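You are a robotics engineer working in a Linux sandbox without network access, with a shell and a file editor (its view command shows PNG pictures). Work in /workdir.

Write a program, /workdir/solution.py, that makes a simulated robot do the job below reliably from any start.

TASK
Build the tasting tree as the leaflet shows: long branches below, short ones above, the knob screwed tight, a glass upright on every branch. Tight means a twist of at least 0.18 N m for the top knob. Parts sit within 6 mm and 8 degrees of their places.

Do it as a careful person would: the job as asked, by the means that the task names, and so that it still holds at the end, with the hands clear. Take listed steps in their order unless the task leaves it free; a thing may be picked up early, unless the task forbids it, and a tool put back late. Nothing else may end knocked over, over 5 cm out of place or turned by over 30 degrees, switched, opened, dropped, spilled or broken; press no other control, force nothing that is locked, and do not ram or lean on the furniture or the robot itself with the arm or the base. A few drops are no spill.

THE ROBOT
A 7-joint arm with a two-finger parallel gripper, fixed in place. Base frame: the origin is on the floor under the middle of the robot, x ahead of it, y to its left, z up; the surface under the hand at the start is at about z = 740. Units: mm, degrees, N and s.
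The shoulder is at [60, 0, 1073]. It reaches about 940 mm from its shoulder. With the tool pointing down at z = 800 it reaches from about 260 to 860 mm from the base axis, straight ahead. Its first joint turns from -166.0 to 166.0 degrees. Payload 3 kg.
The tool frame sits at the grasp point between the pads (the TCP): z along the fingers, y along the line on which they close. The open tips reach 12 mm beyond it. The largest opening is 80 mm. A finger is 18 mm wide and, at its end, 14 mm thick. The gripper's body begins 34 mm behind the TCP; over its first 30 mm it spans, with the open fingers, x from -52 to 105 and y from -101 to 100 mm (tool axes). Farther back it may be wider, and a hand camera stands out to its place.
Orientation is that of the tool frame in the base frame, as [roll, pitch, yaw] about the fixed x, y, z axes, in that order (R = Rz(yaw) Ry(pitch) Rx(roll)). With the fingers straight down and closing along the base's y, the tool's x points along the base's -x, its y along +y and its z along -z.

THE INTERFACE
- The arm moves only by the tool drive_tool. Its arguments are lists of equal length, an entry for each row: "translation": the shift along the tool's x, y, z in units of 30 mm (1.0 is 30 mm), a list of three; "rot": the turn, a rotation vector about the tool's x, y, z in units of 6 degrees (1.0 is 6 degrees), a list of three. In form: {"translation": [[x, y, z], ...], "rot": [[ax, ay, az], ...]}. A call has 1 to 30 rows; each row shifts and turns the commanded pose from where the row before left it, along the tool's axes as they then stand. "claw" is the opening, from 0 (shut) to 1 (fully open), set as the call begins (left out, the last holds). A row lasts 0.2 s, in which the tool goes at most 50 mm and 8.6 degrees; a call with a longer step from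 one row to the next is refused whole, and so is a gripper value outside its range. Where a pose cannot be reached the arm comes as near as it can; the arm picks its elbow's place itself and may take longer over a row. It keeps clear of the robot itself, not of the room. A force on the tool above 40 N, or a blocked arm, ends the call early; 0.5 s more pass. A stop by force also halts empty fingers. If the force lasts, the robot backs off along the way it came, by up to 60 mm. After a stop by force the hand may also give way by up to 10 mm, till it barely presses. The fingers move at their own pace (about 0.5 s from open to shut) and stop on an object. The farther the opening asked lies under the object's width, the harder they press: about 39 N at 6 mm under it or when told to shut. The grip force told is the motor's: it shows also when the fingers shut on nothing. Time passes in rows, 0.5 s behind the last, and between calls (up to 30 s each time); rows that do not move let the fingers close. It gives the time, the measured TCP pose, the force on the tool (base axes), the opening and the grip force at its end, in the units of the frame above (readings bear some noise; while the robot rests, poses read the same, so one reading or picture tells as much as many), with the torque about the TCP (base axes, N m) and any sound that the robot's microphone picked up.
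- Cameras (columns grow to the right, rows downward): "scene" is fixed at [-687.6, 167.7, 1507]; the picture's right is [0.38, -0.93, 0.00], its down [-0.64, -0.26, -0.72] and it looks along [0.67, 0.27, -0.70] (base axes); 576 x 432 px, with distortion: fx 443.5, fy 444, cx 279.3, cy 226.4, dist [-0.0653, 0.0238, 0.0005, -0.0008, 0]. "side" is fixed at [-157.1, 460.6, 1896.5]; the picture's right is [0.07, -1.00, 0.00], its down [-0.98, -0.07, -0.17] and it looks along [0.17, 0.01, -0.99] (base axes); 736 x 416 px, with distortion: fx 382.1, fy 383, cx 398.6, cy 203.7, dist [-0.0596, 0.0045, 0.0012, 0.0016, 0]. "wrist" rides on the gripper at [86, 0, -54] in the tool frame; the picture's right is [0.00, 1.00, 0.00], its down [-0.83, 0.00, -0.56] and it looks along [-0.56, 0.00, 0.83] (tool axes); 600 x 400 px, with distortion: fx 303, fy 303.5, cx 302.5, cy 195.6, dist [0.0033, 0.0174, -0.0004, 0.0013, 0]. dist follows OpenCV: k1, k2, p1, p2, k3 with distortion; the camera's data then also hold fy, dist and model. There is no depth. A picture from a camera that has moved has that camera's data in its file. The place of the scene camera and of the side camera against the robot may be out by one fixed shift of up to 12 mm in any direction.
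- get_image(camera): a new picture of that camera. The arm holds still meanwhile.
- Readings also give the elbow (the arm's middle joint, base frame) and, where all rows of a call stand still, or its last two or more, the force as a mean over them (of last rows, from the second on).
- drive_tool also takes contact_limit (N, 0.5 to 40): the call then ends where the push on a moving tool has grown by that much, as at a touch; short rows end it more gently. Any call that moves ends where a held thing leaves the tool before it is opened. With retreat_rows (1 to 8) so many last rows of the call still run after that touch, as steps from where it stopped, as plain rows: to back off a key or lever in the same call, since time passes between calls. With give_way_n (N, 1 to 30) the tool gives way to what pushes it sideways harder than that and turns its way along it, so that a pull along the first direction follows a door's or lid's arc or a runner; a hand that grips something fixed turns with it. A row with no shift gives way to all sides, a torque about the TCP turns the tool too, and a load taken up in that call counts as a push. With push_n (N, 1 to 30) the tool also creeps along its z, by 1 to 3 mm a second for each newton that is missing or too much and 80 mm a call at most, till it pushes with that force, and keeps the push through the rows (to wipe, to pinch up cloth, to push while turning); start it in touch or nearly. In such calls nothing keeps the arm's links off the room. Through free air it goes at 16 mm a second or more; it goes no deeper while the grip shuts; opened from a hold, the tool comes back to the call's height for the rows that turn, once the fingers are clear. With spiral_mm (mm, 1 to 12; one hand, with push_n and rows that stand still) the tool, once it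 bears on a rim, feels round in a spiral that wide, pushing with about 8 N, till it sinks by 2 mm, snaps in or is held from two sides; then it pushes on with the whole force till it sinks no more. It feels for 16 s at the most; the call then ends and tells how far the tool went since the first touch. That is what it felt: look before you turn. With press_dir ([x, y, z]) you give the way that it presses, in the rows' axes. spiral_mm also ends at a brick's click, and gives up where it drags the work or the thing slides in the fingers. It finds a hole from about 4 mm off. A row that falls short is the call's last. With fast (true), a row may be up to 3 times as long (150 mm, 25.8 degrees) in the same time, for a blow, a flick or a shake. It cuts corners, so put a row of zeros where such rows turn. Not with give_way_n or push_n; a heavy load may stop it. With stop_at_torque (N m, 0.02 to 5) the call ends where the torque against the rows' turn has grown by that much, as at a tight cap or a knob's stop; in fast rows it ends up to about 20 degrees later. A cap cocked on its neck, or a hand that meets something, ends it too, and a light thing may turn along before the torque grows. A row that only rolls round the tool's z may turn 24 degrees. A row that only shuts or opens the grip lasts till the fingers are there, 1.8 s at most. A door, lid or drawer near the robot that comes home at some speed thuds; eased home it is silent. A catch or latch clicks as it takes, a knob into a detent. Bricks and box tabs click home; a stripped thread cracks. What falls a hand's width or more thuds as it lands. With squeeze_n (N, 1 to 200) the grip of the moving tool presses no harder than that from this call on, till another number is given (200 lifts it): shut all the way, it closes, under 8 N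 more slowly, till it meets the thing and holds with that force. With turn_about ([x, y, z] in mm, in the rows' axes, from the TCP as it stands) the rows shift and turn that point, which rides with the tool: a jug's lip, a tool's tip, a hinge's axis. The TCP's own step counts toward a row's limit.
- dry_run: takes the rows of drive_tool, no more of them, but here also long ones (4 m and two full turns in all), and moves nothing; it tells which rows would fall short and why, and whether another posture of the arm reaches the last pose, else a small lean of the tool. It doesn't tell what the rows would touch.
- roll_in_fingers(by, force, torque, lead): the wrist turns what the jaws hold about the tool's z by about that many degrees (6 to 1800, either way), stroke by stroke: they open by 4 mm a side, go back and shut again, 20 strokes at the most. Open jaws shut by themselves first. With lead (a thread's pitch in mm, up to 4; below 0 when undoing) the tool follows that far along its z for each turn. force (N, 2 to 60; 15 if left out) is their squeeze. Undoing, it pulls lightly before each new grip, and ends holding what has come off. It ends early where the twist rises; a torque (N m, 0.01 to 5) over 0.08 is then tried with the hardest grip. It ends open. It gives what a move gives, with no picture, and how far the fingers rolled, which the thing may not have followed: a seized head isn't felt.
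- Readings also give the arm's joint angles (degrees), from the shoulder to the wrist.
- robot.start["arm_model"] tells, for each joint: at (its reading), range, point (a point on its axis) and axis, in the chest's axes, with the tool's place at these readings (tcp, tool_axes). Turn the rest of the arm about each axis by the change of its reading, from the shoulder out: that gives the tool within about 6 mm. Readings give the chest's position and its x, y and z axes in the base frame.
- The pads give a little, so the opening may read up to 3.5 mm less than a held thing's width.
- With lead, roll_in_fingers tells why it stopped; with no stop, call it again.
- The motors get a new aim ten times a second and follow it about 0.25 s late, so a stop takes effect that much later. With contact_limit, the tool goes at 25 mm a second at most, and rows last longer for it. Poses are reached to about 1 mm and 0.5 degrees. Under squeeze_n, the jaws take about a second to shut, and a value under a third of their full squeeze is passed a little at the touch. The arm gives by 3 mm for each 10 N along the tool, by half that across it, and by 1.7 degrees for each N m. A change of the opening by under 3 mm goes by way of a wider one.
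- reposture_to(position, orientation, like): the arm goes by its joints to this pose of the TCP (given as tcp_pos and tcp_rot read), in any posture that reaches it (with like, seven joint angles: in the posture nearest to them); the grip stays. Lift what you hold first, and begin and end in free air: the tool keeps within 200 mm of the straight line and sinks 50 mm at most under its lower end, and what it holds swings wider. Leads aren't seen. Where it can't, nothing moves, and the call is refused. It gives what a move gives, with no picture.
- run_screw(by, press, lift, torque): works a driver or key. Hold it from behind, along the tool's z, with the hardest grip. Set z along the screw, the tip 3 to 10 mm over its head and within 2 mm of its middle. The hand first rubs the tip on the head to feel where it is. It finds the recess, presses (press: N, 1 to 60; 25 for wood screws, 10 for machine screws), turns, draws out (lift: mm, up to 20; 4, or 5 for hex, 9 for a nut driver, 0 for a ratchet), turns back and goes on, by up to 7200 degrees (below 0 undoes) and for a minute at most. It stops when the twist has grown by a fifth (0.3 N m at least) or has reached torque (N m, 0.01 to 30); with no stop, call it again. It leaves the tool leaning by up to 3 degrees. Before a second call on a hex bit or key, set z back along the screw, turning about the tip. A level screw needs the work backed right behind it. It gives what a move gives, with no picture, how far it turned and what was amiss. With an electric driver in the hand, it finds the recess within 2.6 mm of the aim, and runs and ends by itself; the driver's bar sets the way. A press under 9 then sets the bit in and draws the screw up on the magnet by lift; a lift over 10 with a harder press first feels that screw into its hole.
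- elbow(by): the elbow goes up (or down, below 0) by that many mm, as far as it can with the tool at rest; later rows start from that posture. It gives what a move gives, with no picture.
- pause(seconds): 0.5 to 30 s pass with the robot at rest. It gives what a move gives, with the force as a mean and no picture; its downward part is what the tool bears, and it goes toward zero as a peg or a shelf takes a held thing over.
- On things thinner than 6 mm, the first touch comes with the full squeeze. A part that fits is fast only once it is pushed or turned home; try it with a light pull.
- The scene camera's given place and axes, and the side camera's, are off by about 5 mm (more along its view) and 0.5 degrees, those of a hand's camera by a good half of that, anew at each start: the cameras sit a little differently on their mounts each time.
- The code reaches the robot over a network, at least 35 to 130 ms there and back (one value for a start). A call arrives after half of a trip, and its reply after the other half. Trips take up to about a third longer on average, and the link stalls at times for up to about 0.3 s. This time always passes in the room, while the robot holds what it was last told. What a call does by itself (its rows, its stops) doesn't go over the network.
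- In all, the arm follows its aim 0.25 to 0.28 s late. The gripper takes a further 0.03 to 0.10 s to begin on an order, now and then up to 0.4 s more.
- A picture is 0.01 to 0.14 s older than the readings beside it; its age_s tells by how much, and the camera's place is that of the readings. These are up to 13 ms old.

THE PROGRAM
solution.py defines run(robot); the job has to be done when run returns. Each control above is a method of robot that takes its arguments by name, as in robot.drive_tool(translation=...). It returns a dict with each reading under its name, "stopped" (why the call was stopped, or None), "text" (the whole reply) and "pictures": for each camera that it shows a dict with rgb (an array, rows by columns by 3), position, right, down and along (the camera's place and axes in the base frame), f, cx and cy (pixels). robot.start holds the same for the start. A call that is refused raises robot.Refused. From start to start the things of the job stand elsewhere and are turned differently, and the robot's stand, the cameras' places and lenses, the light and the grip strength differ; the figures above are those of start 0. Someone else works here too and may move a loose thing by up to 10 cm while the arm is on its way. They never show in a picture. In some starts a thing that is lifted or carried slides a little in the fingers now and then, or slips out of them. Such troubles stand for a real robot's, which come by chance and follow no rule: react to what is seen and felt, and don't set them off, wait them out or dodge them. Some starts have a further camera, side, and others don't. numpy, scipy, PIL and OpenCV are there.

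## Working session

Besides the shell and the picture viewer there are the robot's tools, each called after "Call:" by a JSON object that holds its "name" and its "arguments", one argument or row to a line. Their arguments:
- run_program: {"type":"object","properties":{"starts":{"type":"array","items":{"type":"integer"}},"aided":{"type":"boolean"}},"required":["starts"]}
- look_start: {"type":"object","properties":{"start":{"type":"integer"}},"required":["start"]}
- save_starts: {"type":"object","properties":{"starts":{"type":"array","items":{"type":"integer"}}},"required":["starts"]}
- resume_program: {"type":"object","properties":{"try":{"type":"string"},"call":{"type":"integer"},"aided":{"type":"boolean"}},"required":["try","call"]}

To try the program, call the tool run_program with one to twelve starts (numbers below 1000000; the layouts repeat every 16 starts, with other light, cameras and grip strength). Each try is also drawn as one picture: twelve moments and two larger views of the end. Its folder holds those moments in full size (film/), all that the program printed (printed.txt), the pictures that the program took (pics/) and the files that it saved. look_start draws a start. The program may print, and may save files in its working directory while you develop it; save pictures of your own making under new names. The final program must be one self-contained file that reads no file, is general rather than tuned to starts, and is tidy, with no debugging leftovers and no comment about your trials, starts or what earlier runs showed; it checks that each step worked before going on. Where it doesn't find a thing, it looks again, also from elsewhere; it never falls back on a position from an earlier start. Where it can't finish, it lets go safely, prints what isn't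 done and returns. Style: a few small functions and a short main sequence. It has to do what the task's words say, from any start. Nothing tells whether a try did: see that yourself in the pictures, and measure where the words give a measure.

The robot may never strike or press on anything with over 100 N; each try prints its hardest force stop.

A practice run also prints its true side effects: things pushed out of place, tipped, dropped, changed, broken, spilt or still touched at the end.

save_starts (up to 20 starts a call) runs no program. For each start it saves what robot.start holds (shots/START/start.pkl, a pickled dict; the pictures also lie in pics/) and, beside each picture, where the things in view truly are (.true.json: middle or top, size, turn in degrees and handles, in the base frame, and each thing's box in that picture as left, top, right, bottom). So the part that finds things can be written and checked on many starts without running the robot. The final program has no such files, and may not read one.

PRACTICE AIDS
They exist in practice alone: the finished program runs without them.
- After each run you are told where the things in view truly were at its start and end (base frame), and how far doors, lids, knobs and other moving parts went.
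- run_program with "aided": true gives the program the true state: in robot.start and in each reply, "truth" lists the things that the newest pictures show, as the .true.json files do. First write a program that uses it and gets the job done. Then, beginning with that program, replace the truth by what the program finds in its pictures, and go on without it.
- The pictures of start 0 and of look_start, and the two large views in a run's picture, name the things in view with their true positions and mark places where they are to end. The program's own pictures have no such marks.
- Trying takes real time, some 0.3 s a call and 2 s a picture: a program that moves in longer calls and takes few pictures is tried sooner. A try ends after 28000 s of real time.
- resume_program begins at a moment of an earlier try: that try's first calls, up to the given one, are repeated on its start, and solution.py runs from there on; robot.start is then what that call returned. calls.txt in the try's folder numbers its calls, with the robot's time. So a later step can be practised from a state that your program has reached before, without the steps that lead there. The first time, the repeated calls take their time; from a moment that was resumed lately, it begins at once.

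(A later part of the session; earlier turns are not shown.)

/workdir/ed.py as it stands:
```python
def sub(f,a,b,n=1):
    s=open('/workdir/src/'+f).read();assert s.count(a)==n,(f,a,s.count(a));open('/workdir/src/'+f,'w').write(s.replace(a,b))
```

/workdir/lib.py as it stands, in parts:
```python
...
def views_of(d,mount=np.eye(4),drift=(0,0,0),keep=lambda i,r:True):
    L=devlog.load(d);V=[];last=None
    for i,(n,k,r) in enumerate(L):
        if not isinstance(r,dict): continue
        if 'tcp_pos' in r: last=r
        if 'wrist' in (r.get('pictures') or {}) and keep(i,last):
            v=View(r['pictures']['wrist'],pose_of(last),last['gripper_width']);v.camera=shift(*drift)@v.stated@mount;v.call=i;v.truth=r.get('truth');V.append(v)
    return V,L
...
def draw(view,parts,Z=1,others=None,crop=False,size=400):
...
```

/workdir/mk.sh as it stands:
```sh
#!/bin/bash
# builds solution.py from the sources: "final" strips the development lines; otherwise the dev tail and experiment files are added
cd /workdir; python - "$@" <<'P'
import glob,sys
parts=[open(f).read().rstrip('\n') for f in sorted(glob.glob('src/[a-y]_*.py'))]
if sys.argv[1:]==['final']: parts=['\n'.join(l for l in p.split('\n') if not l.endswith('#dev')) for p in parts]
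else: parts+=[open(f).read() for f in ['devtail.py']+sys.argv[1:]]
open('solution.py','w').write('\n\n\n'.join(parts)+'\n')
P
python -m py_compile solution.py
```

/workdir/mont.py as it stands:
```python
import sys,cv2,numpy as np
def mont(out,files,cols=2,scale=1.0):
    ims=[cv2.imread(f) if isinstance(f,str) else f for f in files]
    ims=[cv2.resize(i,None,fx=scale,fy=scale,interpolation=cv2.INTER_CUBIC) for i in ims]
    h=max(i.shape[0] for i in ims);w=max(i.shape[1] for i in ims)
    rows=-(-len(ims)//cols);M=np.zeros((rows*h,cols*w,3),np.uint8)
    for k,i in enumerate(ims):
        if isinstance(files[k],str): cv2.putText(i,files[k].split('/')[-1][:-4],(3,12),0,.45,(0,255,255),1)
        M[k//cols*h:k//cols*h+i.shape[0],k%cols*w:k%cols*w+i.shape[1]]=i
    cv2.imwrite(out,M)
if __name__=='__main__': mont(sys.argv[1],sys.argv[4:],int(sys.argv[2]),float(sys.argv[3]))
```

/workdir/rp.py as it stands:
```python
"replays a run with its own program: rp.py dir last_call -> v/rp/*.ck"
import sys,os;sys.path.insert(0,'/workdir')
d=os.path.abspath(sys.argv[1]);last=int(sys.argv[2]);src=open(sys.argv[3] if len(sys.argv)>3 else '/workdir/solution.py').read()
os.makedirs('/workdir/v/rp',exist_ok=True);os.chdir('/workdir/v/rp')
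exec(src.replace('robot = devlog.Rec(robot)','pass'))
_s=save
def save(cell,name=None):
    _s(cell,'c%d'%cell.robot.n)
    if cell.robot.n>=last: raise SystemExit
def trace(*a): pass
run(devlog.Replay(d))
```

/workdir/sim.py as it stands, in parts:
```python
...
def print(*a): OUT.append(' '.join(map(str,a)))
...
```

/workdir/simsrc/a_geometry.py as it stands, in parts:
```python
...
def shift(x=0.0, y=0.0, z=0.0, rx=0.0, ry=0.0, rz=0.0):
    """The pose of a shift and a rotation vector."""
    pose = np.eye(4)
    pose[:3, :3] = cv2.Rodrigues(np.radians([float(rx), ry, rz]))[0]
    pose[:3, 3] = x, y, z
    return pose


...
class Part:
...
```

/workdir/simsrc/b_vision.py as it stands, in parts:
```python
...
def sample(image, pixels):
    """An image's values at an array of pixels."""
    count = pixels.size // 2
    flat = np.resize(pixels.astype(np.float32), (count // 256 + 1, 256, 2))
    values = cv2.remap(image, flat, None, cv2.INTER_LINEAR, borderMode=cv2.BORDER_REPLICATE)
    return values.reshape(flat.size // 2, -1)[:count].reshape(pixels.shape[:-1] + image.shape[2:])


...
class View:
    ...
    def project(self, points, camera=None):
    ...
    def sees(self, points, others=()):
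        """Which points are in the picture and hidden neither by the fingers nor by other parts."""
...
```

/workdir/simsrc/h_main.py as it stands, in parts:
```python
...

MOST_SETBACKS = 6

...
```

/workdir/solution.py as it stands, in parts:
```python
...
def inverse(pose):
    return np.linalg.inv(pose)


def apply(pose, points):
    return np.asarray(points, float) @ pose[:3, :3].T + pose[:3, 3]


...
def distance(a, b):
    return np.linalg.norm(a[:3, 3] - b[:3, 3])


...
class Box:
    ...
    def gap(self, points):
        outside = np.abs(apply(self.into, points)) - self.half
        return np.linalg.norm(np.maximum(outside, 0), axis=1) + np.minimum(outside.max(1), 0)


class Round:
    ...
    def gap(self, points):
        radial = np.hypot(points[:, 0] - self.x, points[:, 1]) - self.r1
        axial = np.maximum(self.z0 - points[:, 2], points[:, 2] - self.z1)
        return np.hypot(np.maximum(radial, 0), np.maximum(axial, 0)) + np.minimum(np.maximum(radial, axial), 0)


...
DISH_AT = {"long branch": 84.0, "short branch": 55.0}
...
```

View /workdir/v/a.png

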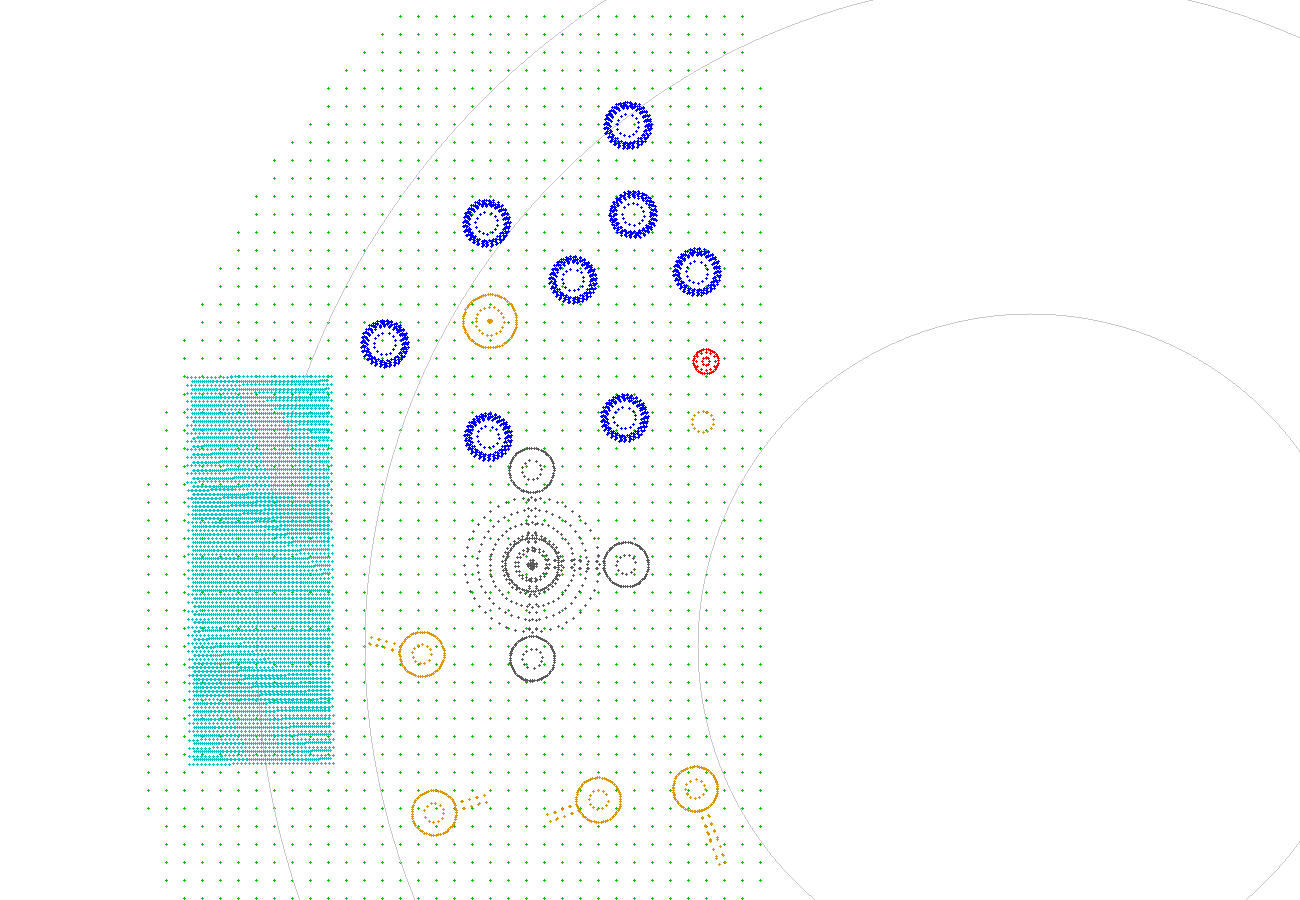

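```bash
cd /workdir; cat src/b_vision.py src/b_vision2.py
```

```text
# ---------------------------------------------------------------- pictures

def sample(image, pixels):
    """An image's values at an array of pixels."""
    count = pixels.size // 2
    flat = np.resize(pixels.astype(np.float32), (count // 256 + 1, 256, 2))
    values = cv2.remap(image, flat, None, cv2.INTER_LINEAR, borderMode=cv2.BORDER_REPLICATE)
    return values.reshape(flat.size // 2, -1)[:count].reshape(pixels.shape[:-1] + image.shape[2:])


def grain_of(image, blur):
    """The direction of the edges as a vector of twice their angle, of length up to one."""
    gx, gy = (cv2.Sobel(image, -1, *d, scale=1 / 8) for d in ((1, 0), (0, 1)))
    tensor = np.dstack([(gx * gx - gy * gy).sum(2), 2 * (gx * gy).sum(2), (gx * gx + gy * gy).sum(2)])
    tensor = cv2.GaussianBlur(tensor, (0, 0), 0.7)
    return cv2.GaussianBlur(tensor[..., :2] / (tensor[..., 2:] + 0.005), (0, 0), blur)


def doubled(normals):
    return np.stack([normals[..., 0] ** 2 - normals[..., 1] ** 2, 2 * normals[..., 0] * normals[..., 1]], -1)


def colours_of(rgb):
    """Masks of the table's green, of brass, of the knob's red, of the leaflet's white, and of grey."""
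    smooth = cv2.blur(rgb, (3, 3))
    logs = np.log(smooth + 8)
    red, yellow = logs[..., 0] - logs[..., 1], logs[..., 1] - logs[..., 2]
    red -= np.percentile(red, 4)
    green = red < 0.13
    level, cast = np.median(smooth[..., 1][green]), np.median(yellow[green])
    masks = {"green": green & (yellow < cast + 0.3), "red": red > 0.85}
    masks["brass"] = ((yellow > cast + 0.3) | (smooth[..., 0] > 245)) & ~masks["red"]
    masks["grey"] = ~(masks["green"] | masks["red"] | masks["brass"])
    masks["white"] = (smooth.min(2) > 1.3 * level) & ~green & (yellow < cast + 0.2)
    return {name: mask.astype(np.float32) for name, mask in masks.items()}


class View:
    """A picture, with what is needed to compare it with shapes."""

    def __init__(self, picture, hand=None, opening=0.0):
        self.lens, self.hand, self.stated = picture, hand, np.eye(4)
        self.stated[:3] = np.column_stack([picture[key] for key in ("right", "down", "along", "position")])
        self.camera = self.stated
        self.fingers = Shape(fingers(opening))
        rgb = picture["rgb"].astype(np.float32)
        logs = np.log(rgb + 8)
        self.tones = np.dstack([0.25 * np.sqrt(rgb + 4).mean(2), 2 * (logs[..., 0] - logs[..., 1]),
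                                1.5 * (logs[..., 1] - logs[..., 2])])
        self.grain = grain_of(self.tones, 0.7)
        self.colours = colours_of(rgb)

    def project(self, points, camera=None):
        local = apply(inverse(self.camera if camera is None else camera), points)
        x, y = (local[..., i] / np.maximum(local[..., 2], 1) for i in (0, 1))
        k1, k2, p1, p2, _ = self.lens["dist"]
        r2 = np.minimum(x * x + y * y, 3)
        scale = 1 + k1 * r2 + k2 * r2 * r2 + 2 * (p1 * y + p2 * x)
        return np.stack([(x * scale + p2 * r2) * self.lens["f"] + self.lens["cx"],
                         (y * scale + p1 * r2) * self.lens["fy"] + self.lens["cy"]], -1)

    def sees(self, points, others=()):
        """Which points are in the picture and hidden neither by the fingers nor by other parts."""
        eye, pixels = self.camera[:3, 3], self.project(points)
        seen = ((pixels > 4) & (pixels < np.array(self.tones.shape[1::-1]) - 5)).all(1)
        screens = [(other.shape, other.pose, 0.8) for other in others]
        screens += [] if self.hand is None else [(self.fingers, self.hand, 1.5)]
        for shape, pose, slack in screens:
            if seen.any():
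                into = inverse(pose)
                seen[seen] = ~shape.hides(apply(into, points[seen]), apply(into, eye), slack)
        return seen

    def outline(self, part, others=()):
        """The part's edge points in sight (in its own frame), their pixels and the edges' normals."""
        edges = part.shape.outline(apply(inverse(part.pose), self.camera[:3, 3]))
        edges = edges[self.sees(apply(part.pose, edges[:, :3]), [o for o in others if o is not part])]
        pixels = self.project(apply(part.pose, edges[:, :3]))
        along = self.project(apply(part.pose, edges[:, :3] + edges[:, 3:])) - pixels
        length = np.linalg.norm(along, axis=1)
        keep = length > 0.25
        return edges[keep, :3], pixels[keep], (along[:, ::-1] * [-1, 1])[keep] / length[keep, None]

    def match(self, part, reach, others=()):
        """Edge points of the part, with the nearest edge in the picture across each, and its normal."""
        points, pixels, normals = self.outline(part, others)
        if len(points) == 0:
            return points, pixels, normals
        steps = np.arange(-reach - 1, reach + 1.01, 0.5)
        across = pixels[:, None] + steps[:, None] * normals[:, None]
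        profile = sum(sample(self.tones, across + side * (normals[:, None, ::-1] * [-1, 1]))
                      for side in (-1, 0, 1)) / 3
        slope, steps = np.linalg.norm(profile[:, 3:] - profile[:, :-3], axis=2), steps[1:-2] + 0.25
        before, here, after = slope[:, :-2], slope[:, 1:-1], slope[:, 2:]
        merit = np.minimum(here, 0.5) * (here >= np.maximum(before, after)) * np.exp(-(steps[1:-1] / reach) ** 2)
        offset = steps[1:-1] + 0.25 * (before - after) / np.minimum(before - 2 * here + after, -1e-6)
        offset, found = offset[np.arange(len(points)), merit.argmax(1)], merit.max(1) > 0.08
        return points[found], (pixels + offset[:, None] * normals)[found], normals[found]


def support(part, views, others=()):
    """How well the pictures show the part's edges (up to 1), and how many edge points are in sight."""
    scores = [np.zeros(0)]
    for view in views:
        _, pixels, normals = view.outline(part, others)
        if len(pixels):
            scores.append((sample(view.grain, pixels) * doubled(normals)).sum(1))
    scores = np.concatenate(scores)
    return scores.sum() / (len(scores) + 10), len(scores)


def settle(residuals, play, gone, softness):
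    """A robust least-squares step for unknowns that may vary by about `play` each and have `gone` so far."""
    errors = residuals(np.zeros(len(play)))
    slopes = np.column_stack([(residuals(0.01 * unit) - errors) / 0.01 if free else 0 * errors
                              for unit, free in zip(np.eye(len(play)), play)]) * play
    step = np.zeros(len(play))
    for _ in range(8):
        weighted = slopes.T / (1 + ((errors + slopes @ step) / softness) ** 2)
        step = -np.linalg.solve(weighted @ slopes + np.eye(len(play)), weighted @ errors + gone / (play + 1e-9))
    return step * play


ON_TABLE = (10, 10, 0, 0, 0, 10)
ROUND = ("sleeve", "knob", "glass")


def fit(part, views, others=(), play=ON_TABLE, reaches=(4, 3, 2, 1.5), mount_play=(0,) * 6):
    """Moves the part (and, given play, the camera on its mount) till its edges lie on the pictures'."""
    play = np.array(play + mount_play, float)
    play[5] *= part.kind not in ROUND
    gone = np.zeros(12)
    for reach in reaches:
        matches = [view.match(part, reach, others) for view in views]

        def residuals(x):
            pose, nudge = part.pose @ shift(*x[:6]), shift(*x[6:])
            return np.concatenate([((view.project(apply(pose, points), view.camera @ nudge) - pixels) * normals).sum(1)
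                                   for view, (points, pixels, normals) in zip(views, matches)])

        step = settle(residuals, play, gone, reach / 4)
        gone += step
        part.pose = part.pose @ shift(*step[:6])
        for view in views:
            view.camera = view.camera @ shift(*step[6:])


def scan(part, views, others, shifts, turns, blur=0.1):
    """Moves the part by the best of some turns (in its own frame) and shifts (in the base frame)."""
    trials, scores = [part.copy(turn) for turn in turns], []
    grains = [cv2.GaussianBlur(view.grain, (0, 0), blur) for view in views]
    for trial in trials:
        total, count = np.zeros(len(shifts)), 10
        for view, grain in zip(views, grains):
            points, _, normals = view.outline(trial, [other for other in others if other is not part])
            keep = slice(None, None, len(points) // (300 if blur < 1 else 50) + 1)
            if len(points):
                seen = sample(grain, view.project(apply(trial.pose, points[keep]) + shifts[:, None]))
                total, count = total + (seen * doubled(normals[keep])).sum((1, 2)), count + len(points[keep])
        scores.append(total / count)
    turn, place = np.unravel_index(np.argmax(scores), np.shape(scores))
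    part.pose = shift(*shifts[place]) @ trials[turn].pose


def mesh(span, step, axes=np.eye(3)[:2]):
    """A square or cube of shifts along some axes."""
    ticks = np.arange(-span, span + 0.01, step)
    return np.array(list(itertools.product(ticks, repeat=len(axes)))) @ axes


def yaws(angles, about=0.0):
    """Turns about the upright through a point of the x axis."""
    return [shift(about) @ shift(rz=angle) @ shift(-about) for angle in angles]
# ---------------------------------------------------------------- finding parts

def rays_to_level(view, mask, z):
    """Where the pixels of a mask's largest patch lie on a level plane."""
    count, labels, stats, _ = cv2.connectedComponentsWithStats(cv2.erode(mask, np.ones((3, 3))).astype(np.uint8))
    if count < 2:
        return np.empty((0, 2))
    pixels = np.argwhere((labels == 1 + stats[1:, 4].argmax())[::3, ::3])[:, ::-1] * 3.0
    lens = view.lens
    matrix = np.array([[lens["f"], 0, lens["cx"]], [0, lens["fy"], lens["cy"]], [0, 0, 1.0]])
    flat = cv2.undistortPoints(pixels[:, None].copy(), matrix, np.array(lens["dist"], float))[:, 0]
    rays, eye = np.c_[flat, np.ones(len(flat))] @ view.camera[:3, :3].T, view.camera[:3, 3]
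    rays = rays[rays[:, 2] < -0.2]
    return (eye + rays * (z - eye[2]) / rays[:, 2:])[:, :2]


def table_top(views, step):
    """A grid over as much of the table within reach as the views have shown."""
    green = np.vstack([rays_to_level(view, view.colours["green"], TABLE_Z) for view in views])
    grid = np.mgrid[-1000:1000:step, -1000:1000:step].reshape(2, -1).T
    grid = grid[np.hypot(*grid.T) < 1000] + SHOULDER
    grid = grid[Delaunay(green[ConvexHull(green).vertices]).find_simplex(grid) >= 0]
    return np.c_[grid, np.full(len(grid), TABLE_Z)]


def tint(views, points, colour, others=()):
    """The share of the views that show a colour at each point, and the number that see the point."""
    seen = np.array([view.sees(points, others) for view in views])
    shown = np.array([sample(view.colours[colour], view.project(points)) for view in views])
    return (seen * shown).sum(0) / (seen.sum(0) + 0.01), seen.sum(0)


def find_leaflet(views):
    """The pose in which the card covers most white and has least white beside it."""
    card = SHAPES["leaflet"].solids[0]
    inside = [(x, y, 0) for x in np.linspace(-0.93, 0.6, 6) for y in np.linspace(-0.95, 0.95, 8)]
    beside = [point for t in np.linspace(-1, 1, 8) for point in ((-1.1, t, 0), (t, -1.07, 0), (t, 1.07, 0))]
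    points = apply(card.frame, card.half * np.array(inside + beside))
    signs = np.r_[np.ones(len(inside)), -np.ones(len(beside))]
    grid = table_top(views, 25.0)
    white, seen = tint(views, grid + [0, 0, 60], "white")
    middle = np.median(grid[np.argsort(-white * np.minimum(seen, 3))[:80]], axis=0)
    pose = shift(*middle, rz=bearing(middle[:2] - SHOULDER))
    for step, ticks in ((40.0, range(-4, 5)), (16.0, range(-3, 4)), (6.0, range(-2, 3))):
        poses = [pose @ shift(step * i, step * j, rz=step * k / 5) for i, j, k in itertools.product(ticks, repeat=3)]
        white, seen = tint(views, np.vstack([apply(pose, points) for pose in poses]), "white")
        pose = poses[(((white - 0.4) * np.sqrt(seen)).reshape(len(poses), -1) @ signs).argmax()]
    leaflet = Part("leaflet", pose)
    fit(leaflet, views, reaches=(10, 8, 6, 4, 3))
    return leaflet


SEEN = 0.42
RINGS = {"foot": (14.2, 74.8, "grey"), "hub": (24, 29.6, "brass"), "branch": (12.3, 24.7, "brass"),
         "glass": (68.2, 26.1, "grey"), "sleeve": (70, 11.9, "grey"), "knob": (30, 13.8, "red")}


def ring_places(family, views, grid, others, most):
    """The places on the table over which the family's top rim shows best, in its colour."""
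    z, radius, colour = RINGS[family]
    if family == "foot":
        grid = grid[tint(views, grid + [0, 0, z], "green", others)[0] < 0.3]
    else:
        grid = grid[tint(views, grid + [0, 0, z], colour, others)[0] > 0.45]
    a = np.linspace(0, 2 * np.pi, 20, endpoint=False)
    ring, total, count = np.c_[radius * np.cos(a), radius * np.sin(a), z + 0 * a], np.zeros(len(grid)), 0.5
    for view in views:
        seen = view.sees(grid + [0, 0, z], others)
        if seen.any():
            pixels = view.project(grid[seen, None] + ring)
            along = np.roll(pixels, 1, 1) - np.roll(pixels, -1, 1)
            along /= np.linalg.norm(along, axis=2, keepdims=True) + 1e-9
            total[seen] -= (sample(view.grain, pixels) * doubled(along)).sum(2).mean(1)
        count = count + seen
    score, places = total / count, []
    while len(places) < most and len(grid) and score.max() > 0.15:
        places.append(grid[score.argmax()])
        score[np.linalg.norm(grid - places[-1], axis=1) < 22] = 0
    return places


def guesses_at(family, place, views, others):
    """The parts of a family that may stand at a place, fitted to the pictures."""
    guesses = [Part(family, shift(*place))] if family != "branch" else []
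    if family == "branch":
        angles = np.arange(0, 360, 3.0)
        bar = np.array([(-r, side, 29) for side in (0, -11, 11) for r in range(30, 58, 4)])
        points = np.vstack([apply(shift(*place, rz=angle), bar) for angle in angles])
        brass = tint(views, points, "brass", others)[0].reshape(len(angles), 3, -1).mean(2) @ [1, -0.2, -0.2]
        yaw = angles[(brass + np.roll(brass, 1) + np.roll(brass, -1)).argmax()]
        guesses = [Part(kind, shift(*place, rz=yaw) @ shift(-dish)) for kind, dish in DISH_AT.items()]
    for guess in guesses:
        if guess.kind in DISH_AT:
            scan(guess, views, others, mesh(1.5, 1.5), yaws(range(-16, 17, 2), DISH_AT[guess.kind]))
        elif family == "hub":
            scan(guess, views, others, mesh(1.5, 1.5), yaws(range(0, 90, 6)))
        fit(guess, views, others, reaches=(2, 1.5, 1.5) if guess.kind in DISH_AT else (4, 3, 2, 1.5))
    return guesses


def merits_of(guesses, views, others):
    """Scores some guesses, and tells how much of the pictures' edges each explains."""
    merits = []
    for guess in guesses:
        guess.score, count = support(guess, views, others)
        merits.append(max((guess.score - 0.3) * count, 1))
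    return np.array(merits)


def best_seen(guesses, views, others):
    return guesses[merits_of(guesses, views, others).argmax()]


def is_other_length(part, views, others):
    """Whether the pictures show a branch to be of the other kind."""
    twins = [Part(kind, part.pose @ shift(DISH_AT[part.kind] - dish)) for kind, dish in DISH_AT.items()]
    merits = dict(zip(DISH_AT, merits_of(twins, views, others)))
    print("  kinds", part.kind, merits.values())  #dev
    return merits[part.kind] < 0.9 * max(merits.values())


def overlap(a, b):
    return distance(a.pose, b.pose) < 250 and b.shape.gap(apply(inverse(b.pose) @ a.pose, a.shape.cloud)).min() < -1


def find_foot(known, views, grid, others):
    """The foot with what is known to be on it, wherever it stands, or None."""
    guesses = [Part("foot", shift(*place, rz=bearing(known.pose[:3, 0])), known.shape)
               for place in ring_places("foot", views, grid, others, 3)]
    for guess in guesses:
        scan(guess, views, others, mesh(1.5, 1.5), yaws(range(-45, 45, 3)))
        fit(guess, views, others)
        guess.score = support(guess, views, others)[0]
    return max((guess for guess in guesses if guess.score > SEEN), key=lambda guess: guess.score, default=None)


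def find_parts(wanted, views, grid, others):
    """Up to the wanted numbers of parts that stand on the grid besides the others, the surest first."""
    found, parts = [], []
    for family in sorted({kind.split()[-1] for kind in wanted}):
        for place in ring_places(family, views, grid, others, 14 if family in ("branch", "glass") else 3):
            guesses = guesses_at(family, place, views, others)
            merits = merits_of(guesses, views, others)
            found += zip(merits / merits.mean(), guesses)
    for _, part in sorted(found, key=lambda pair: -pair[0] - pair[1].score / 5):
        if (part.score > SEEN and sum(other.kind == part.kind for other in parts) < wanted[part.kind]
                and not any(overlap(part, other) for other in parts + others)):
            parts.append(part)
    return parts


def strange_spots(views, points, others):
    """The middles of the largest clumps of points that show as neither bare table nor a known part."""
    points = points[tint(views, points, "green")[0] < 0.3]
    green, count, spots = np.zeros(len(points)), 0, []
    for view in views:
        eye = view.camera[:3, 3]
        free = view.sees(eye + (points - eye) * (TABLE_Z - eye[2]) / (points[:, 2:] - eye[2]), others)
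        green, count = green + free * sample(view.colours["green"], view.project(points)), count + free
    points = points[(count > 2) & (green < 0.15 * count)]
    while len(spots) < 3 and len(points) > 8:
        densest = points[KDTree(points).query_ball_point(points, 20, return_length=True).argmax()]
        spots.append(points[np.linalg.norm(points - densest, axis=1) < 45].mean(0))
        points = points[np.linalg.norm(points - densest, axis=1) > 70]
    return spots


def attitudes(kind):
    """The ways in which a fallen part may be turned: the knob any way, round ones may lie, flat ones lean."""
    tilts = [shift(rz=heading) @ shift(ry=tilt) @ shift(rz=-heading)
             for tilt in np.arange(0, 181 if kind == "knob" else 100 if kind in ROUND else 40, 11.25)
             for heading in np.linspace(0, 360, 1 + int(32 * np.sin(np.radians(tilt))), endpoint=False)]
    return [tilt @ yaw for tilt in tilts for yaw in yaws(range(0, 360, 12) if kind in DISH_AT else [0])]


def knob_guess(spot, turns, views, others):
    """The knob near a spot, in the pose in which its head covers most red and its stem most brass."""
    stem, head = SHAPES["knob"].solids
    shifts, poses = mesh(16, 4, np.eye(3)), [shift(*spot) @ turn for turn in turns]
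    scores = np.zeros((len(poses), len(shifts)))
    for score, pose in zip(scores, poses):
        for solid, cover, colour in ((stem, head, "brass"), (head, stem, "red")):
            points, screens = apply(pose, solid.cloud()[::3]), others + [Part("knob", pose, Shape([cover]))]
            shown = np.hstack([sample(view.colours[colour], view.project(
                points[view.sees(points, screens)] + shifts[:, None])) for view in views])
            score += shown.sum(1) / (shown.shape[1] + 2)
    turn, place = np.unravel_index(scores.argmax(), scores.shape)
    return Part("knob", shift(*shifts[place]) @ poses[turn])


def rough_guesses(kind, spot, views, others):
    turns = [turn @ shift(*-SHAPES[kind].cloud.mean(0)) for turn in attitudes(kind)]
    if kind == "knob":
        return [knob_guess(spot, turns, views, others)]
    guesses = [Part(kind, shift(*spot)) for _ in range(7)]
    for first, guess in enumerate(guesses):
        scan(guess, views, [], mesh(20, 4, np.eye(3)), turns[first::7], blur=2.5)
    return guesses


def find_fallen(kind, spot, views, others):
    """The pose near a spot, however tilted, in which close pictures show a part best."""
    guesses = rough_guesses(kind, spot, views, others)
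    for guess in guesses:
        fit(guess, views, others, (10,) * 6, reaches=(10, 8, 6, 4, 3))
        if kind == "hub":
            scan(guess, views, others, mesh(0, 1), yaws(range(0, 90, 3)))
        fit(guess, views, others, (3,) * 6)
    part = best_seen(guesses, views, others)
    if kind in ROUND:
        part.pose = shift(*part.at, rz=bearing(part.pose[:3, 2])) @ shift(ry=tilt_of(part.pose))
    part.fallen = True
    return part
```

```bash
cd /workdir; cat src/a_geometry.py
```

```text
"""Builds the tasting tree in the leaflet's order, guided by the wrist camera.

Lengths are in mm, angles in degrees, and poses are 4 x 4 matrices in the base frame.
"""
import collections
import functools
import itertools
from typing import NamedTuple

import cv2
import numpy as np
from scipy.spatial import ConvexHull, Delaunay, KDTree
from scipy.spatial.transform import Rotation

TABLE_Z = 740.0
SHOULDER = np.array([60.0, 0.0])
SHOULDER_Z = 1073.0
CAMERA_AT = np.array([86.0, 0.0, -54.0])
CAMERA_LOOKS = np.array([-0.56, 0.0, 0.83])


class Trouble(Exception):
    """A step did not work out."""


# ---------------------------------------------------------------- poses

def shift(x=0.0, y=0.0, z=0.0, rx=0.0, ry=0.0, rz=0.0):
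    """The pose of a shift and a rotation vector."""
    pose = np.eye(4)
    pose[:3, :3] = cv2.Rodrigues(np.radians([float(rx), ry, rz]))[0]
    pose[:3, 3] = x, y, z
    return pose


def inverse(pose):
    return np.linalg.inv(pose)


def apply(pose, points):
    return np.asarray(points, float) @ pose[:3, :3].T + pose[:3, 3]


def turn_of(pose):
    return Rotation.from_matrix(pose[:3, :3]).as_rotvec(degrees=True)


def bearing(vector):
    return np.degrees(np.arctan2(vector[1], vector[0]))


def wrap(angle, low=-180.0, period=360.0):
    return (angle - low) % period + low


def tilt_of(pose):
    return np.degrees(np.arccos(np.clip(pose[2, 2], -1, 1)))


def distance(a, b):
    return np.linalg.norm(a[:3, 3] - b[:3, 3])


def raised(pose, by):
    return shift(z=by) @ pose


def at_height(pose, z):
    return raised(pose, z - pose[2, 3])


def backed(hand, by):
    return hand @ shift(z=-by)


def hand_at(point, heading, lean=0.0):
    """Fingers down, the camera facing along `heading`; `lean` tips the hand to the camera's side."""
    return shift(*point, rz=heading) @ shift(ry=180.0 - lean)


def looking_at(point, heading, lean, away):
    """The hand's pose that puts a point in the middle of the wrist camera's picture."""
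    return hand_at(point, heading, lean) @ shift(*-(CAMERA_AT + away * CAMERA_LOOKS))


# ---------------------------------------------------------------- shapes

def line(a, b, step, least=3):
    """Points between two ends, with their direction."""
    length = np.linalg.norm(b - a)
    count = max(least, int(length / step))
    along = (np.arange(count) + 0.7) / (count + 0.4)
    return np.hstack([a + np.outer(along, b - a), np.tile((b - a) / length, (count, 1))])


def circle(x, radius, z):
    """Points round a level circle, with their direction."""
    a = np.linspace(0, 2 * np.pi, int(np.clip(2.4 * radius, 16, 96)), endpoint=False)
    return np.c_[x + radius * np.cos(a), radius * np.sin(a), z + 0 * a, -np.sin(a), np.cos(a), 0 * a]


def square(half, frame):
    corners = apply(frame, [[half, half, 0], [-half, half, 0], [-half, -half, 0], [half, -half, 0]])
    return np.vstack([line(corners[i - 1], corners[i], 2.0) for i in range(4)])


def crossed(enter, leave):
    """Whether rays that enter and leave a solid at these shares of their length pass through it."""
    return (leave > np.maximum(enter, 0) + 1e-6) & (enter < 1)


class Box:
    def __init__(self, xs, ys, zs, **turn):
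        low, high = np.sort(np.array([xs, ys, zs], float), axis=1).T
        self.half = (high - low) / 2
        self.frame = shift(**turn) @ shift(*(high + low) / 2)
        self.into = inverse(self.frame)
        self.corners = apply(self.frame, np.array(list(itertools.product((-1, 1), repeat=3))) * self.half)

    def edges(self):
        return np.vstack([line(self.corners[i], self.corners[i | bit], 3.0)
                          for i in range(8) for bit in (1, 2, 4) if not i & bit])

    def contour(self, eye):
        return np.empty((0, 6))

    def cloud(self):
        ticks = [np.linspace(-half, half, int(half / 4.5) + 2) for half in self.half]
        return apply(self.frame, list(itertools.product(*ticks)))

    def hides(self, points, eye, slack):
        start = apply(self.into, points)
        ray = apply(self.into, eye) - start + 1e-9
        a, b = (-self.half - slack - start) / ray, (self.half + slack - start) / ray
        return crossed(np.minimum(a, b).max(1), np.maximum(a, b).min(1))

    def gap(self, points):
        outside = np.abs(apply(self.into, points)) - self.half
        return np.linalg.norm(np.maximum(outside, 0), axis=1) + np.minimum(outside.max(1), 0)


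class Round:
    """An upright cylinder or cone about a point of the x axis."""

    def __init__(self, radius, z0, z1, top=None, x=0.0):
        self.x, self.r0, self.r1, self.z0, self.z1 = x, radius, top or radius, z0, z1

    def edges(self):
        return np.vstack([circle(self.x, self.r0, self.z0), circle(self.x, self.r1, self.z1)])

    def contour(self, eye):
        to_eye = eye[:2] - [self.x, 0]
        radius = self.r0 + (self.r1 - self.r0) * (eye[2] - self.z0) / (self.z1 - self.z0)
        if radius >= np.linalg.norm(to_eye):
            return np.empty((0, 6))
        spread = np.degrees(np.arccos(radius / np.linalg.norm(to_eye)))
        sides = [shift(self.x, rz=bearing(to_eye) + side * spread) for side in (-1, 1)]
        return np.vstack([line(*apply(side, [[self.r0, 0, self.z0], [self.r1, 0, self.z1]]), 3.0)
                          for side in sides])

    def cloud(self):
        levels = np.linspace(0, 1, int((self.z1 - self.z0) / 12) + 2)
        wall = [circle(self.x, self.r0 + t * (self.r1 - self.r0), self.z0 + t * (self.z1 - self.z0))
                for t in levels]
        lid = [circle(self.x, r, self.z1) for r in np.arange(self.r1 - 14, 0, -14)]
        return np.vstack(wall + lid)[::2, :3]

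    def hides(self, points, eye, slack):
        start, ray = points - [self.x, 0, 0], eye - points + 1e-9
        radius = np.clip(self.r0 + (self.r1 - self.r0) * (points[:, 2] - self.z0) / (self.z1 - self.z0),
                         self.r0, self.r1) if slack < 0 else self.r1
        a, b = (ray[:, :2] ** 2).sum(1), (start[:, :2] * ray[:, :2]).sum(1)
        root = np.sqrt(np.maximum(b * b - a * ((start[:, :2] ** 2).sum(1) - (radius + slack) ** 2), 0))
        low, high = (self.z0 - slack - start[:, 2]) / ray[:, 2], (self.z1 + slack - start[:, 2]) / ray[:, 2]
        return crossed(np.maximum((-b - root) / a, np.minimum(low, high)),
                       np.minimum((root - b) / a, np.maximum(low, high)))

    def gap(self, points):
        radial = np.hypot(points[:, 0] - self.x, points[:, 1]) - self.r1
        axial = np.maximum(self.z0 - points[:, 2], points[:, 2] - self.z1)
        return np.hypot(np.maximum(radial, 0), np.maximum(axial, 0)) + np.minimum(np.maximum(radial, axial), 0)


class Shape:
    """Solids, with marks (further edges that show on them) and bulk (further space to keep out of)."""

    def __init__(self, solids, marks=(), bulk=()):
        self.solids, self.marks, self.bulk = solids, list(marks), list(bulk)

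    def edges(self):
        return np.vstack([solid.edges() for solid in self.solids] + self.marks)

    def cloud(self):
        return np.vstack([solid.cloud() for solid in self.solids + self.bulk])

    def hides(self, points, eye, slack):
        return np.any([solid.hides(points, eye, slack) for solid in self.solids], axis=0)

    def outline(self, eye):
        """The edges in sight from a point of the shape's own frame."""
        edges = np.vstack([self.edges] + [solid.contour(eye) for solid in self.solids])
        return edges[~self.hides(edges[:, :3], eye, -0.25)]

    def gap(self, points):
        return np.min([solid.gap(points) for solid in self.solids], axis=0)


class Placed:
    """A shape at a pose, as one solid of a larger shape."""

    def __init__(self, shape, pose):
        self.shape, self.pose, self.into = shape, pose, inverse(pose)

    def edges(self):
        return np.empty((0, 6))

    def contour(self, eye):
        edges = self.shape.outline(apply(self.into, eye))
        return np.hstack([apply(self.pose, edges[:, :3]), edges[:, 3:] @ self.pose[:3, :3].T])

    def cloud(self):
        return apply(self.pose, self.shape.cloud)

    def hides(self, points, eye, slack):
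        return self.shape.hides(apply(self.into, points), apply(self.into, eye), slack)

    def gap(self, points):
        return self.shape.gap(apply(self.into, points))


SOCKET_RADIUS = 21.0
LOWER_HUB_TOP, UPPER_HUB_TOP, STUD_TOP = 69.0, 163.0, 174.0
PEG, DISH_FLOOR = 19.0, 3.0
DISH_AT = {"long branch": 84.0, "short branch": 55.0}


def sockets(z):
    return [square(4.1, shift(rz=90 * k) @ shift(SOCKET_RADIUS, 0, z)) for k in range(4)]


def branch(dish):
    """The origin is under the peg, and x points to the dish."""
    end, wide = dish - 24.9, (-3.9, 3.9)
    return Shape([Round(24.7, 0, 12.3, x=dish), Box((-3.7, end), wide, (19, 30)),
                  Box(wide, wide, (0, 19)), Box((end - 7.6, end), wide, (0, 19))], [circle(dish, 22.2, 12.3)])


SHAPES = {
    "foot": Shape([Round(74.8, 0, 14.2), Round(29.6, 45, LOWER_HUB_TOP), Round(2.7, UPPER_HUB_TOP, STUD_TOP),
                   Box((-3.65, 3.65), (-3.65, 3.65), (LOWER_HUB_TOP, UPPER_HUB_TOP), rz=45)],
                  sockets(LOWER_HUB_TOP)),
    "long branch": branch(DISH_AT["long branch"]),
    "short branch": branch(DISH_AT["short branch"]),
    "sleeve": Shape([Round(11.9, 0, 70)], [circle(0, 7.0, 70)]),
    "hub": Shape([Round(29.6, 0, 24)], sockets(24) + [square(4.1, shift(z=24))]),
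    "knob": Shape([Round(10.4, 0, 16.3), Round(13.75, 16.3, 34.5)], bulk=[Round(4, 34.5, 40)]),
    "glass": Shape([Round(19.2, 0, 68.2, top=26.1)]),
    "leaflet": Shape([Box((0, 297), (-210, 210), (-1, 1), ry=-60)],
                     bulk=[Box((0, 302), (-215, 215), (-5, 5), ry=-60)]),
}


def fingers(opening, shut=80.0):
    """The fingers at an opening, or the space that they sweep from there till they are shut on something."""
    return [Box(xs, (side * (min(opening, shut) / 2 + inner), side * (opening / 2 + outer)), zs) for side in (-1, 1)
            for xs, inner, outer, zs in (((-9, 9), 0, 15, (-8, 12)), ((-10.5, 10.5), 3, 27, (-34, -8)))]


class Part:
    def __init__(self, kind, pose, shape=None):
        self.kind, self.pose, self.shape = kind, pose, shape or SHAPES[kind]
        self.score, self.parked, self.fallen = 0.0, 0, False

    def copy(self, change=np.eye(4)):
        return Part(self.kind, self.pose @ change, self.shape)

    @property
    def at(self):
        return self.pose[:3, 3]

    @property
    def cloud(self):
        return apply(self.pose, self.shape.cloud)
```

```bash
cd /workdir; cp solution.py v/sol034.py; python - <<'E'
from ed import sub
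sub('b_vision2.py','''    return distance(a.pose, b.pose) < 250 and b.shape.gap(apply(inverse(b.pose) @ a.pose, a.shape.cloud)).min() < -1
''','''    """Whether two parts would pierce each other, or be largely the same thing."""
    gaps = b.shape.gap(apply(inverse(b.pose), a.cloud))
    return gaps.min() < -1 or np.percentile(gaps, 25) < 1
''')
sub('b_vision2.py','''    for _, part in sorted(found, key=lambda pair: -pair[0] - pair[1].score / 5):
''','''    for _, part in sorted(found, key=lambda pair: -pair[0] - pair[1].score / 5):
        if part.kind in DISH_AT: print("  guess", part.kind, part.at, "%.2f %.2f" % (_, part.score))  #dev
''')
sub('h_main.py','MOST_SETBACKS = 6','MOST_SETBACKS = 8')
E
./mk.sh; python rp.py runs/034_start24 1 2>&1 | cut -c1-150 | head -40
```

```text
  guess long branch [-164.17  746.86  740.26] 1.38 0.65
  guess long branch [-310.88  578.53  740.26] 1.37 0.69
  guess short branch [ 65.02 728.57 740.26] 1.18 0.72
  guess long branch [-208.96  509.85  740.26] 1.16 0.71
  guess short branch [ 11.   541.82 740.26] 1.14 0.71
  guess long branch [-177.96  343.06  740.26] 1.09 0.80
  guess short branch [-129.9   530.88  740.26] 1.09 0.73
  guess short branch [-150.55  352.64  740.26] 0.91 0.77
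  guess short branch [132.29 754.89 740.26] 1.00 0.27
  guess long branch [123.48 782.94 740.26] 1.00 0.22
  guess long branch [-141.08  557.31  740.26] 0.91 0.64
  guess short branch [140.62 668.08 740.26] 1.00 0.16
  guess long branch [169.98 638.69 740.26] 1.00 0.15
  guess long branch [ 25.32 516.6  740.26] 0.86 0.57
  guess short branch [-236.21  500.19  740.26] 0.84 0.63
  guess long branch [ 72.51 756.44 740.26] 0.82 0.56
  guess short branch [-303.54  605.84  740.26] 0.63 0.50
  guess short branch [-193.72  745.18  740.26] 0.62 0.47
Traceback (most recent call last):
  File "/workdir/rp.py", line 11, in <module>
    run(devlog.Replay(d))
    ~~~^^^^^^^^^^^^^^^^^^
  File "<string>", line 1711, in run
  File "<string>", line 1680, in build
  File "<string>", line 1192, in survey
  File "<string>", line 1109, in overview
  File "<string>", line 1086, in look_from
  File "<string>", line 1055, in travel
  File "<string>", line 1036, in go
  File "<string>", line 776, in follow
  File "/workdir/devlog.py", line 29, in call
    if n!=name: raise End(f'diverged at {s.n}: {name} instead of {n}')
                ^^^^^^^^^^^^^^^^^^^^^^^^^^^^^^^^^^^^^^^^^^^^^^^^^^^^^^
devlog.End: diverged at 20: drive_tool instead of dry_run
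```

```bash
cd /workdir; cat > t7.py <<'E'
exec(open('/workdir/lib.py').read())
V,L=views_of('runs/034_start24',keep=lambda i,r:i<14)
P=Part('short branch',shift(66,391,740,rz=118)@shift(-(87.4/2-3.7-2)))
print(P.at,apply(P.pose,[55,0,12]))
ims=[]
for v in V:
    q=apply(P.pose,[[55,0,12.3]]);print(v.call,v.project(q),v.sees(q),[k for k in v.colours if sample(v.colours[k],v.project(q))[0]>.5], v.lens['rgb'][tuple(np.clip(v.project(q)[0][::-1].astype(int),0,399))])
    ims.append(draw(v,[P])[:,:,::1])
while len(ims)%3: ims.append(ims[0]*0)
cv2.imwrite('v/a.png',np.vstack([np.hstack(ims[i:i+3]) for i in range(0,len(ims),3)]))
E
python t7.py
```

```text
[ 83.84 357.45 740.  ] [ 58.02 406.01 752.  ]
0 [[  839.78 -1177.6 ]] [False] ['green'] [65 76 61]
5 [[547.11 -53.57]] [False] ['green'] [38 33 25]
7 [[437.61  49.94]] [ True] ['brass'] [71 81 65]
9 [[325.06  86.35]] [ True] ['grey', 'white'] [231 233 219]
11 [[213.94  71.75]] [ True] ['grey', 'white'] [244 244 176]
13 [[274.48 278.67]] [ True] ['brass'] [72 48 13]
```

View /workdir/v/a.png

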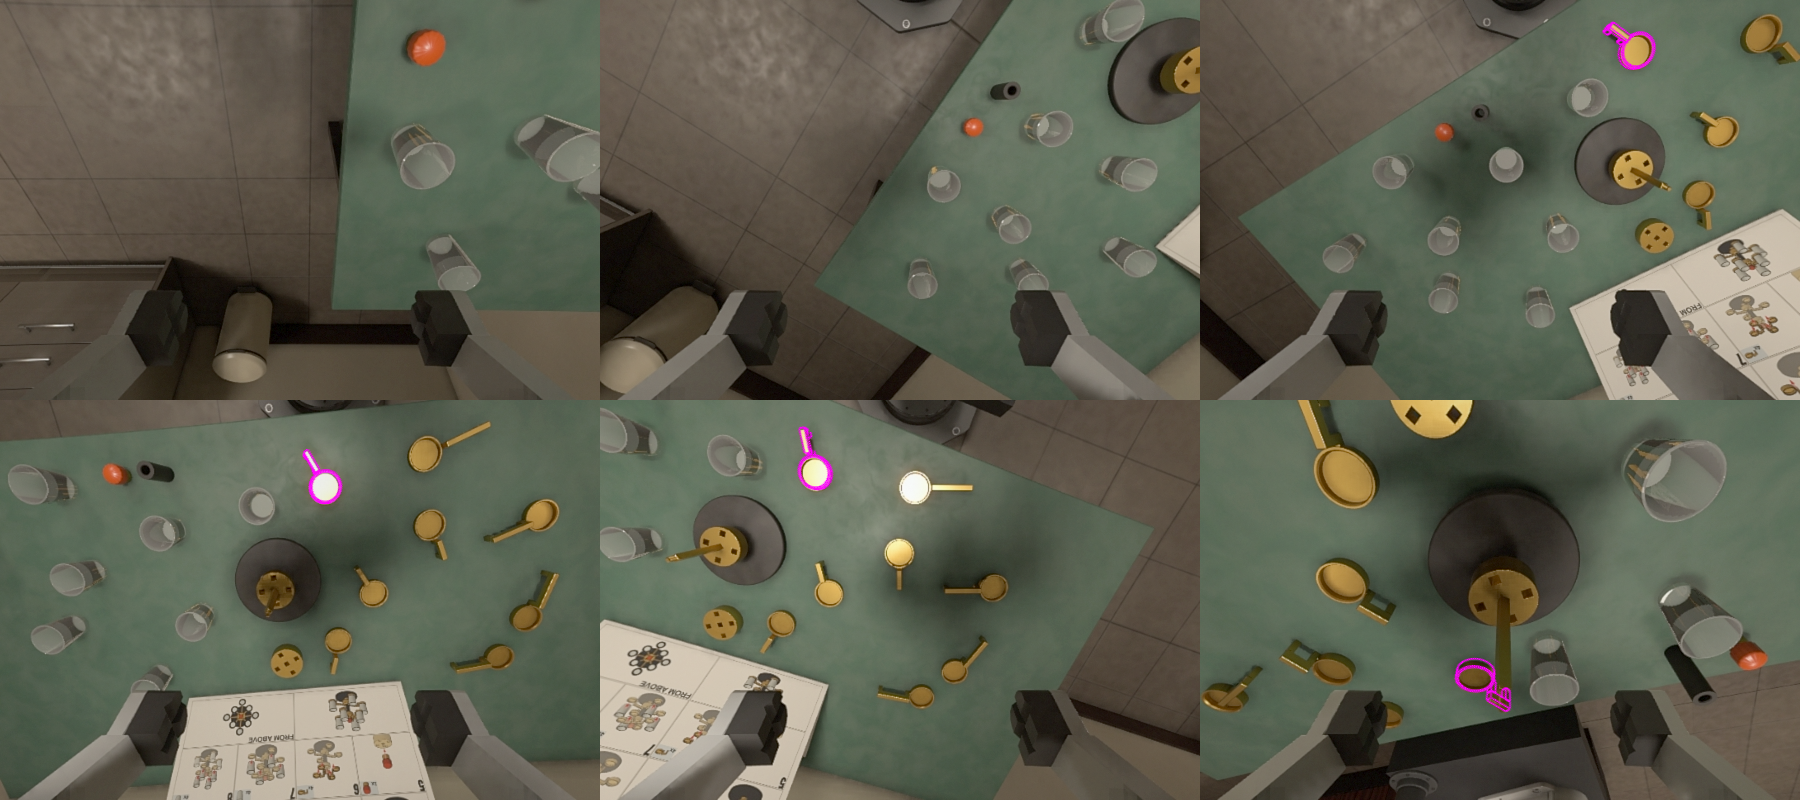

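```bash
cd /workdir; python - <<'E'
from ed import sub
sub('b_vision.py','''    masks["brass"] = ((yellow > cast + 0.3) | (smooth[..., 0] > 245)) & ~masks["red"]
    masks["grey"] = ~(masks["green"] | masks["red"] | masks["brass"])
''','''    masks["grey"] = ~masks["green"] & ~masks["red"] & (yellow <= cast + 0.3)
    masks["brass"] = ((yellow > cast + 0.3) | (smooth.max(2) > 210)) & ~masks["red"]
''')
sub('b_vision.py','''of brass, of the knob's red''','''of brass or its glare, of the knob's red''')
E
./mk.sh; python rp.py runs/034_start24 1 2>&1 | cut -c1-150 | head -12; ls *.py; sed -n 1,200p x_scen.py
```

```text
  guess long branch [-164.17  746.86  740.26] 1.38 0.65
  guess long branch [-310.88  578.53  740.26] 1.37 0.69
  guess short branch [ 65.02 728.57 740.26] 1.18 0.72
  guess long branch [-208.96  509.85  740.26] 1.16 0.71
  guess short branch [ 11.   541.82 740.26] 1.14 0.71
  guess short branch [ 83.24 357.07 740.26] 1.12 0.75
  guess long branch [-177.96  343.06  740.26] 1.09 0.80
  guess short branch [-129.9   530.88  740.26] 1.09 0.73
  guess short branch [-150.55  352.64  740.26] 0.91 0.77
  guess short branch [132.29 754.89 740.26] 1.00 0.27
  guess long branch [123.48 782.94 740.26] 1.00 0.22
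  guess long branch [-141.08  557.31  740.26] 0.91 0.64
d1.py
d2.py
d3.py
dev.py
dev2.py
devlog.py
devtail.py
e1.py
e2.py
e3.py
ed.py
geo.py
h1.py
ik.py
jl.py
k1.py
k2.py
k3.py
k4.py
lib.py
m1.py
m2.py
m3.py
meas.py
mont.py
reach.py
rp.py
s1.py
s2.py
s3.py
showlog.py
sim.py
simlib.py
simrun.py
slip.py
solution.py
t.py
t1.py
t2.py
t3.py
t4.py
t7.py
times.py
top.py
x.py
x_map.py
x_scen.py
x_sw.py
_build=build
def which(robot):
    import glob
    for f in glob.glob('/workdir/shots/*/start.pkl'):
        s=pickle.load(open(f,'rb'))
        if s['pictures']['wrist']['f']==robot.start['pictures']['wrist']['f'] and s['pictures']['scene']['f']==robot.start['pictures']['scene']['f']: return int(f.split('/')[-2])
DONE=[]
def first(cell,kind): return [p for p in cell.loose if p.kind==kind and not p.fallen and not p.parked][0]
def put(cell,part,grips_,poses,drop=0):
    spot=free_seats(cell,part)[0][:3,3].copy();spot[2]=cell.tree.at[2]
    seats=[shift(*spot,rz=a)@poses for a in range(0,360,30)]
    plan=make_plan(cell,part,seats,grips_,[p for p in cell.loose if p is not part])
    if not plan and not part.parked and not part.fallen and park(cell,part): return put(cell,part,grips_,poses,drop)
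    if not plan: print('no scenario plan');return
    pick(cell,part,plan);seat=seats[plan.index]@plan.turn
    if drop: cell.travel(raised(seat@cell.grip,drop));cell.arm.rest(4,claw=HANDLING[part.kind].opening/80);cell.held=None
    else: set_down(cell,seat@cell.grip)
    part.pose=seat;part.fallen=True;cell.loose.append(part)
def scenario(cell,n):
    if n==17:
        room=Room(cell.besides(cell.tree));foot=cell.tree.pose
        ways=[w for w in sorted(mesh(75,15.),key=lambda w:-np.linalg.norm(w)) if np.linalg.norm(w)<80 and all(room.gap_round('foot',shift(*w*t)@foot)>6 for t in (.25,.5,.75,1)) and inset(cell,(foot[:3,3]+w)[None,:2])[0]>90]
        print('WAY',ways[0]);shift_foot(cell,ways[0])
    if n in (35,101):
        put(cell,first(cell,'knob'),grips((0,0,26),[0],(30,40,20)),shift(z=17,ry=75)@shift(z=-20))
    if n==35:
        cell.survey();k=[p for p in cell.loose if p.kind=='knob'][0];print('KNOB',tilt_of(k.pose))
        put(cell,k,UPSIDE_DOWN_GRIPS,shift(z=23,ry=150)@shift(z=-20))
    if n==-1:
        put(cell,first(cell,'glass'),grips((0,0,55),[0],(30,40,20)),shift(z=28,ry=70)@shift(z=-40))
    if n==230:
        put(cell,first(cell,'sleeve'),grips((0,0,60),[0],(30,40,20)),shift(z=22,ry=70)@shift(z=-35))
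        for kind in ('long branch','short branch','hub'):
            p=first(cell,kind);put(cell,p,grips_for(p),np.eye(4),200)
class Over(BaseException): pass
_adv=advance
def advance(cell):
    if 0: print([(p.kind,p.fallen,round(tilt_of(p.pose))) for p in cell.loose],cell.missing());raise Over
    _adv(cell)
def build(cell):
    if not DONE:
        n=which(cell.robot)
        if n: clear_hand(cell);cell.survey()
        print('SCENARIO',n);DONE.append(n);scenario(cell,n)
    _build(cell)
_run=run
def run(robot):
    try: _run(robot)
    except Over: pass
```

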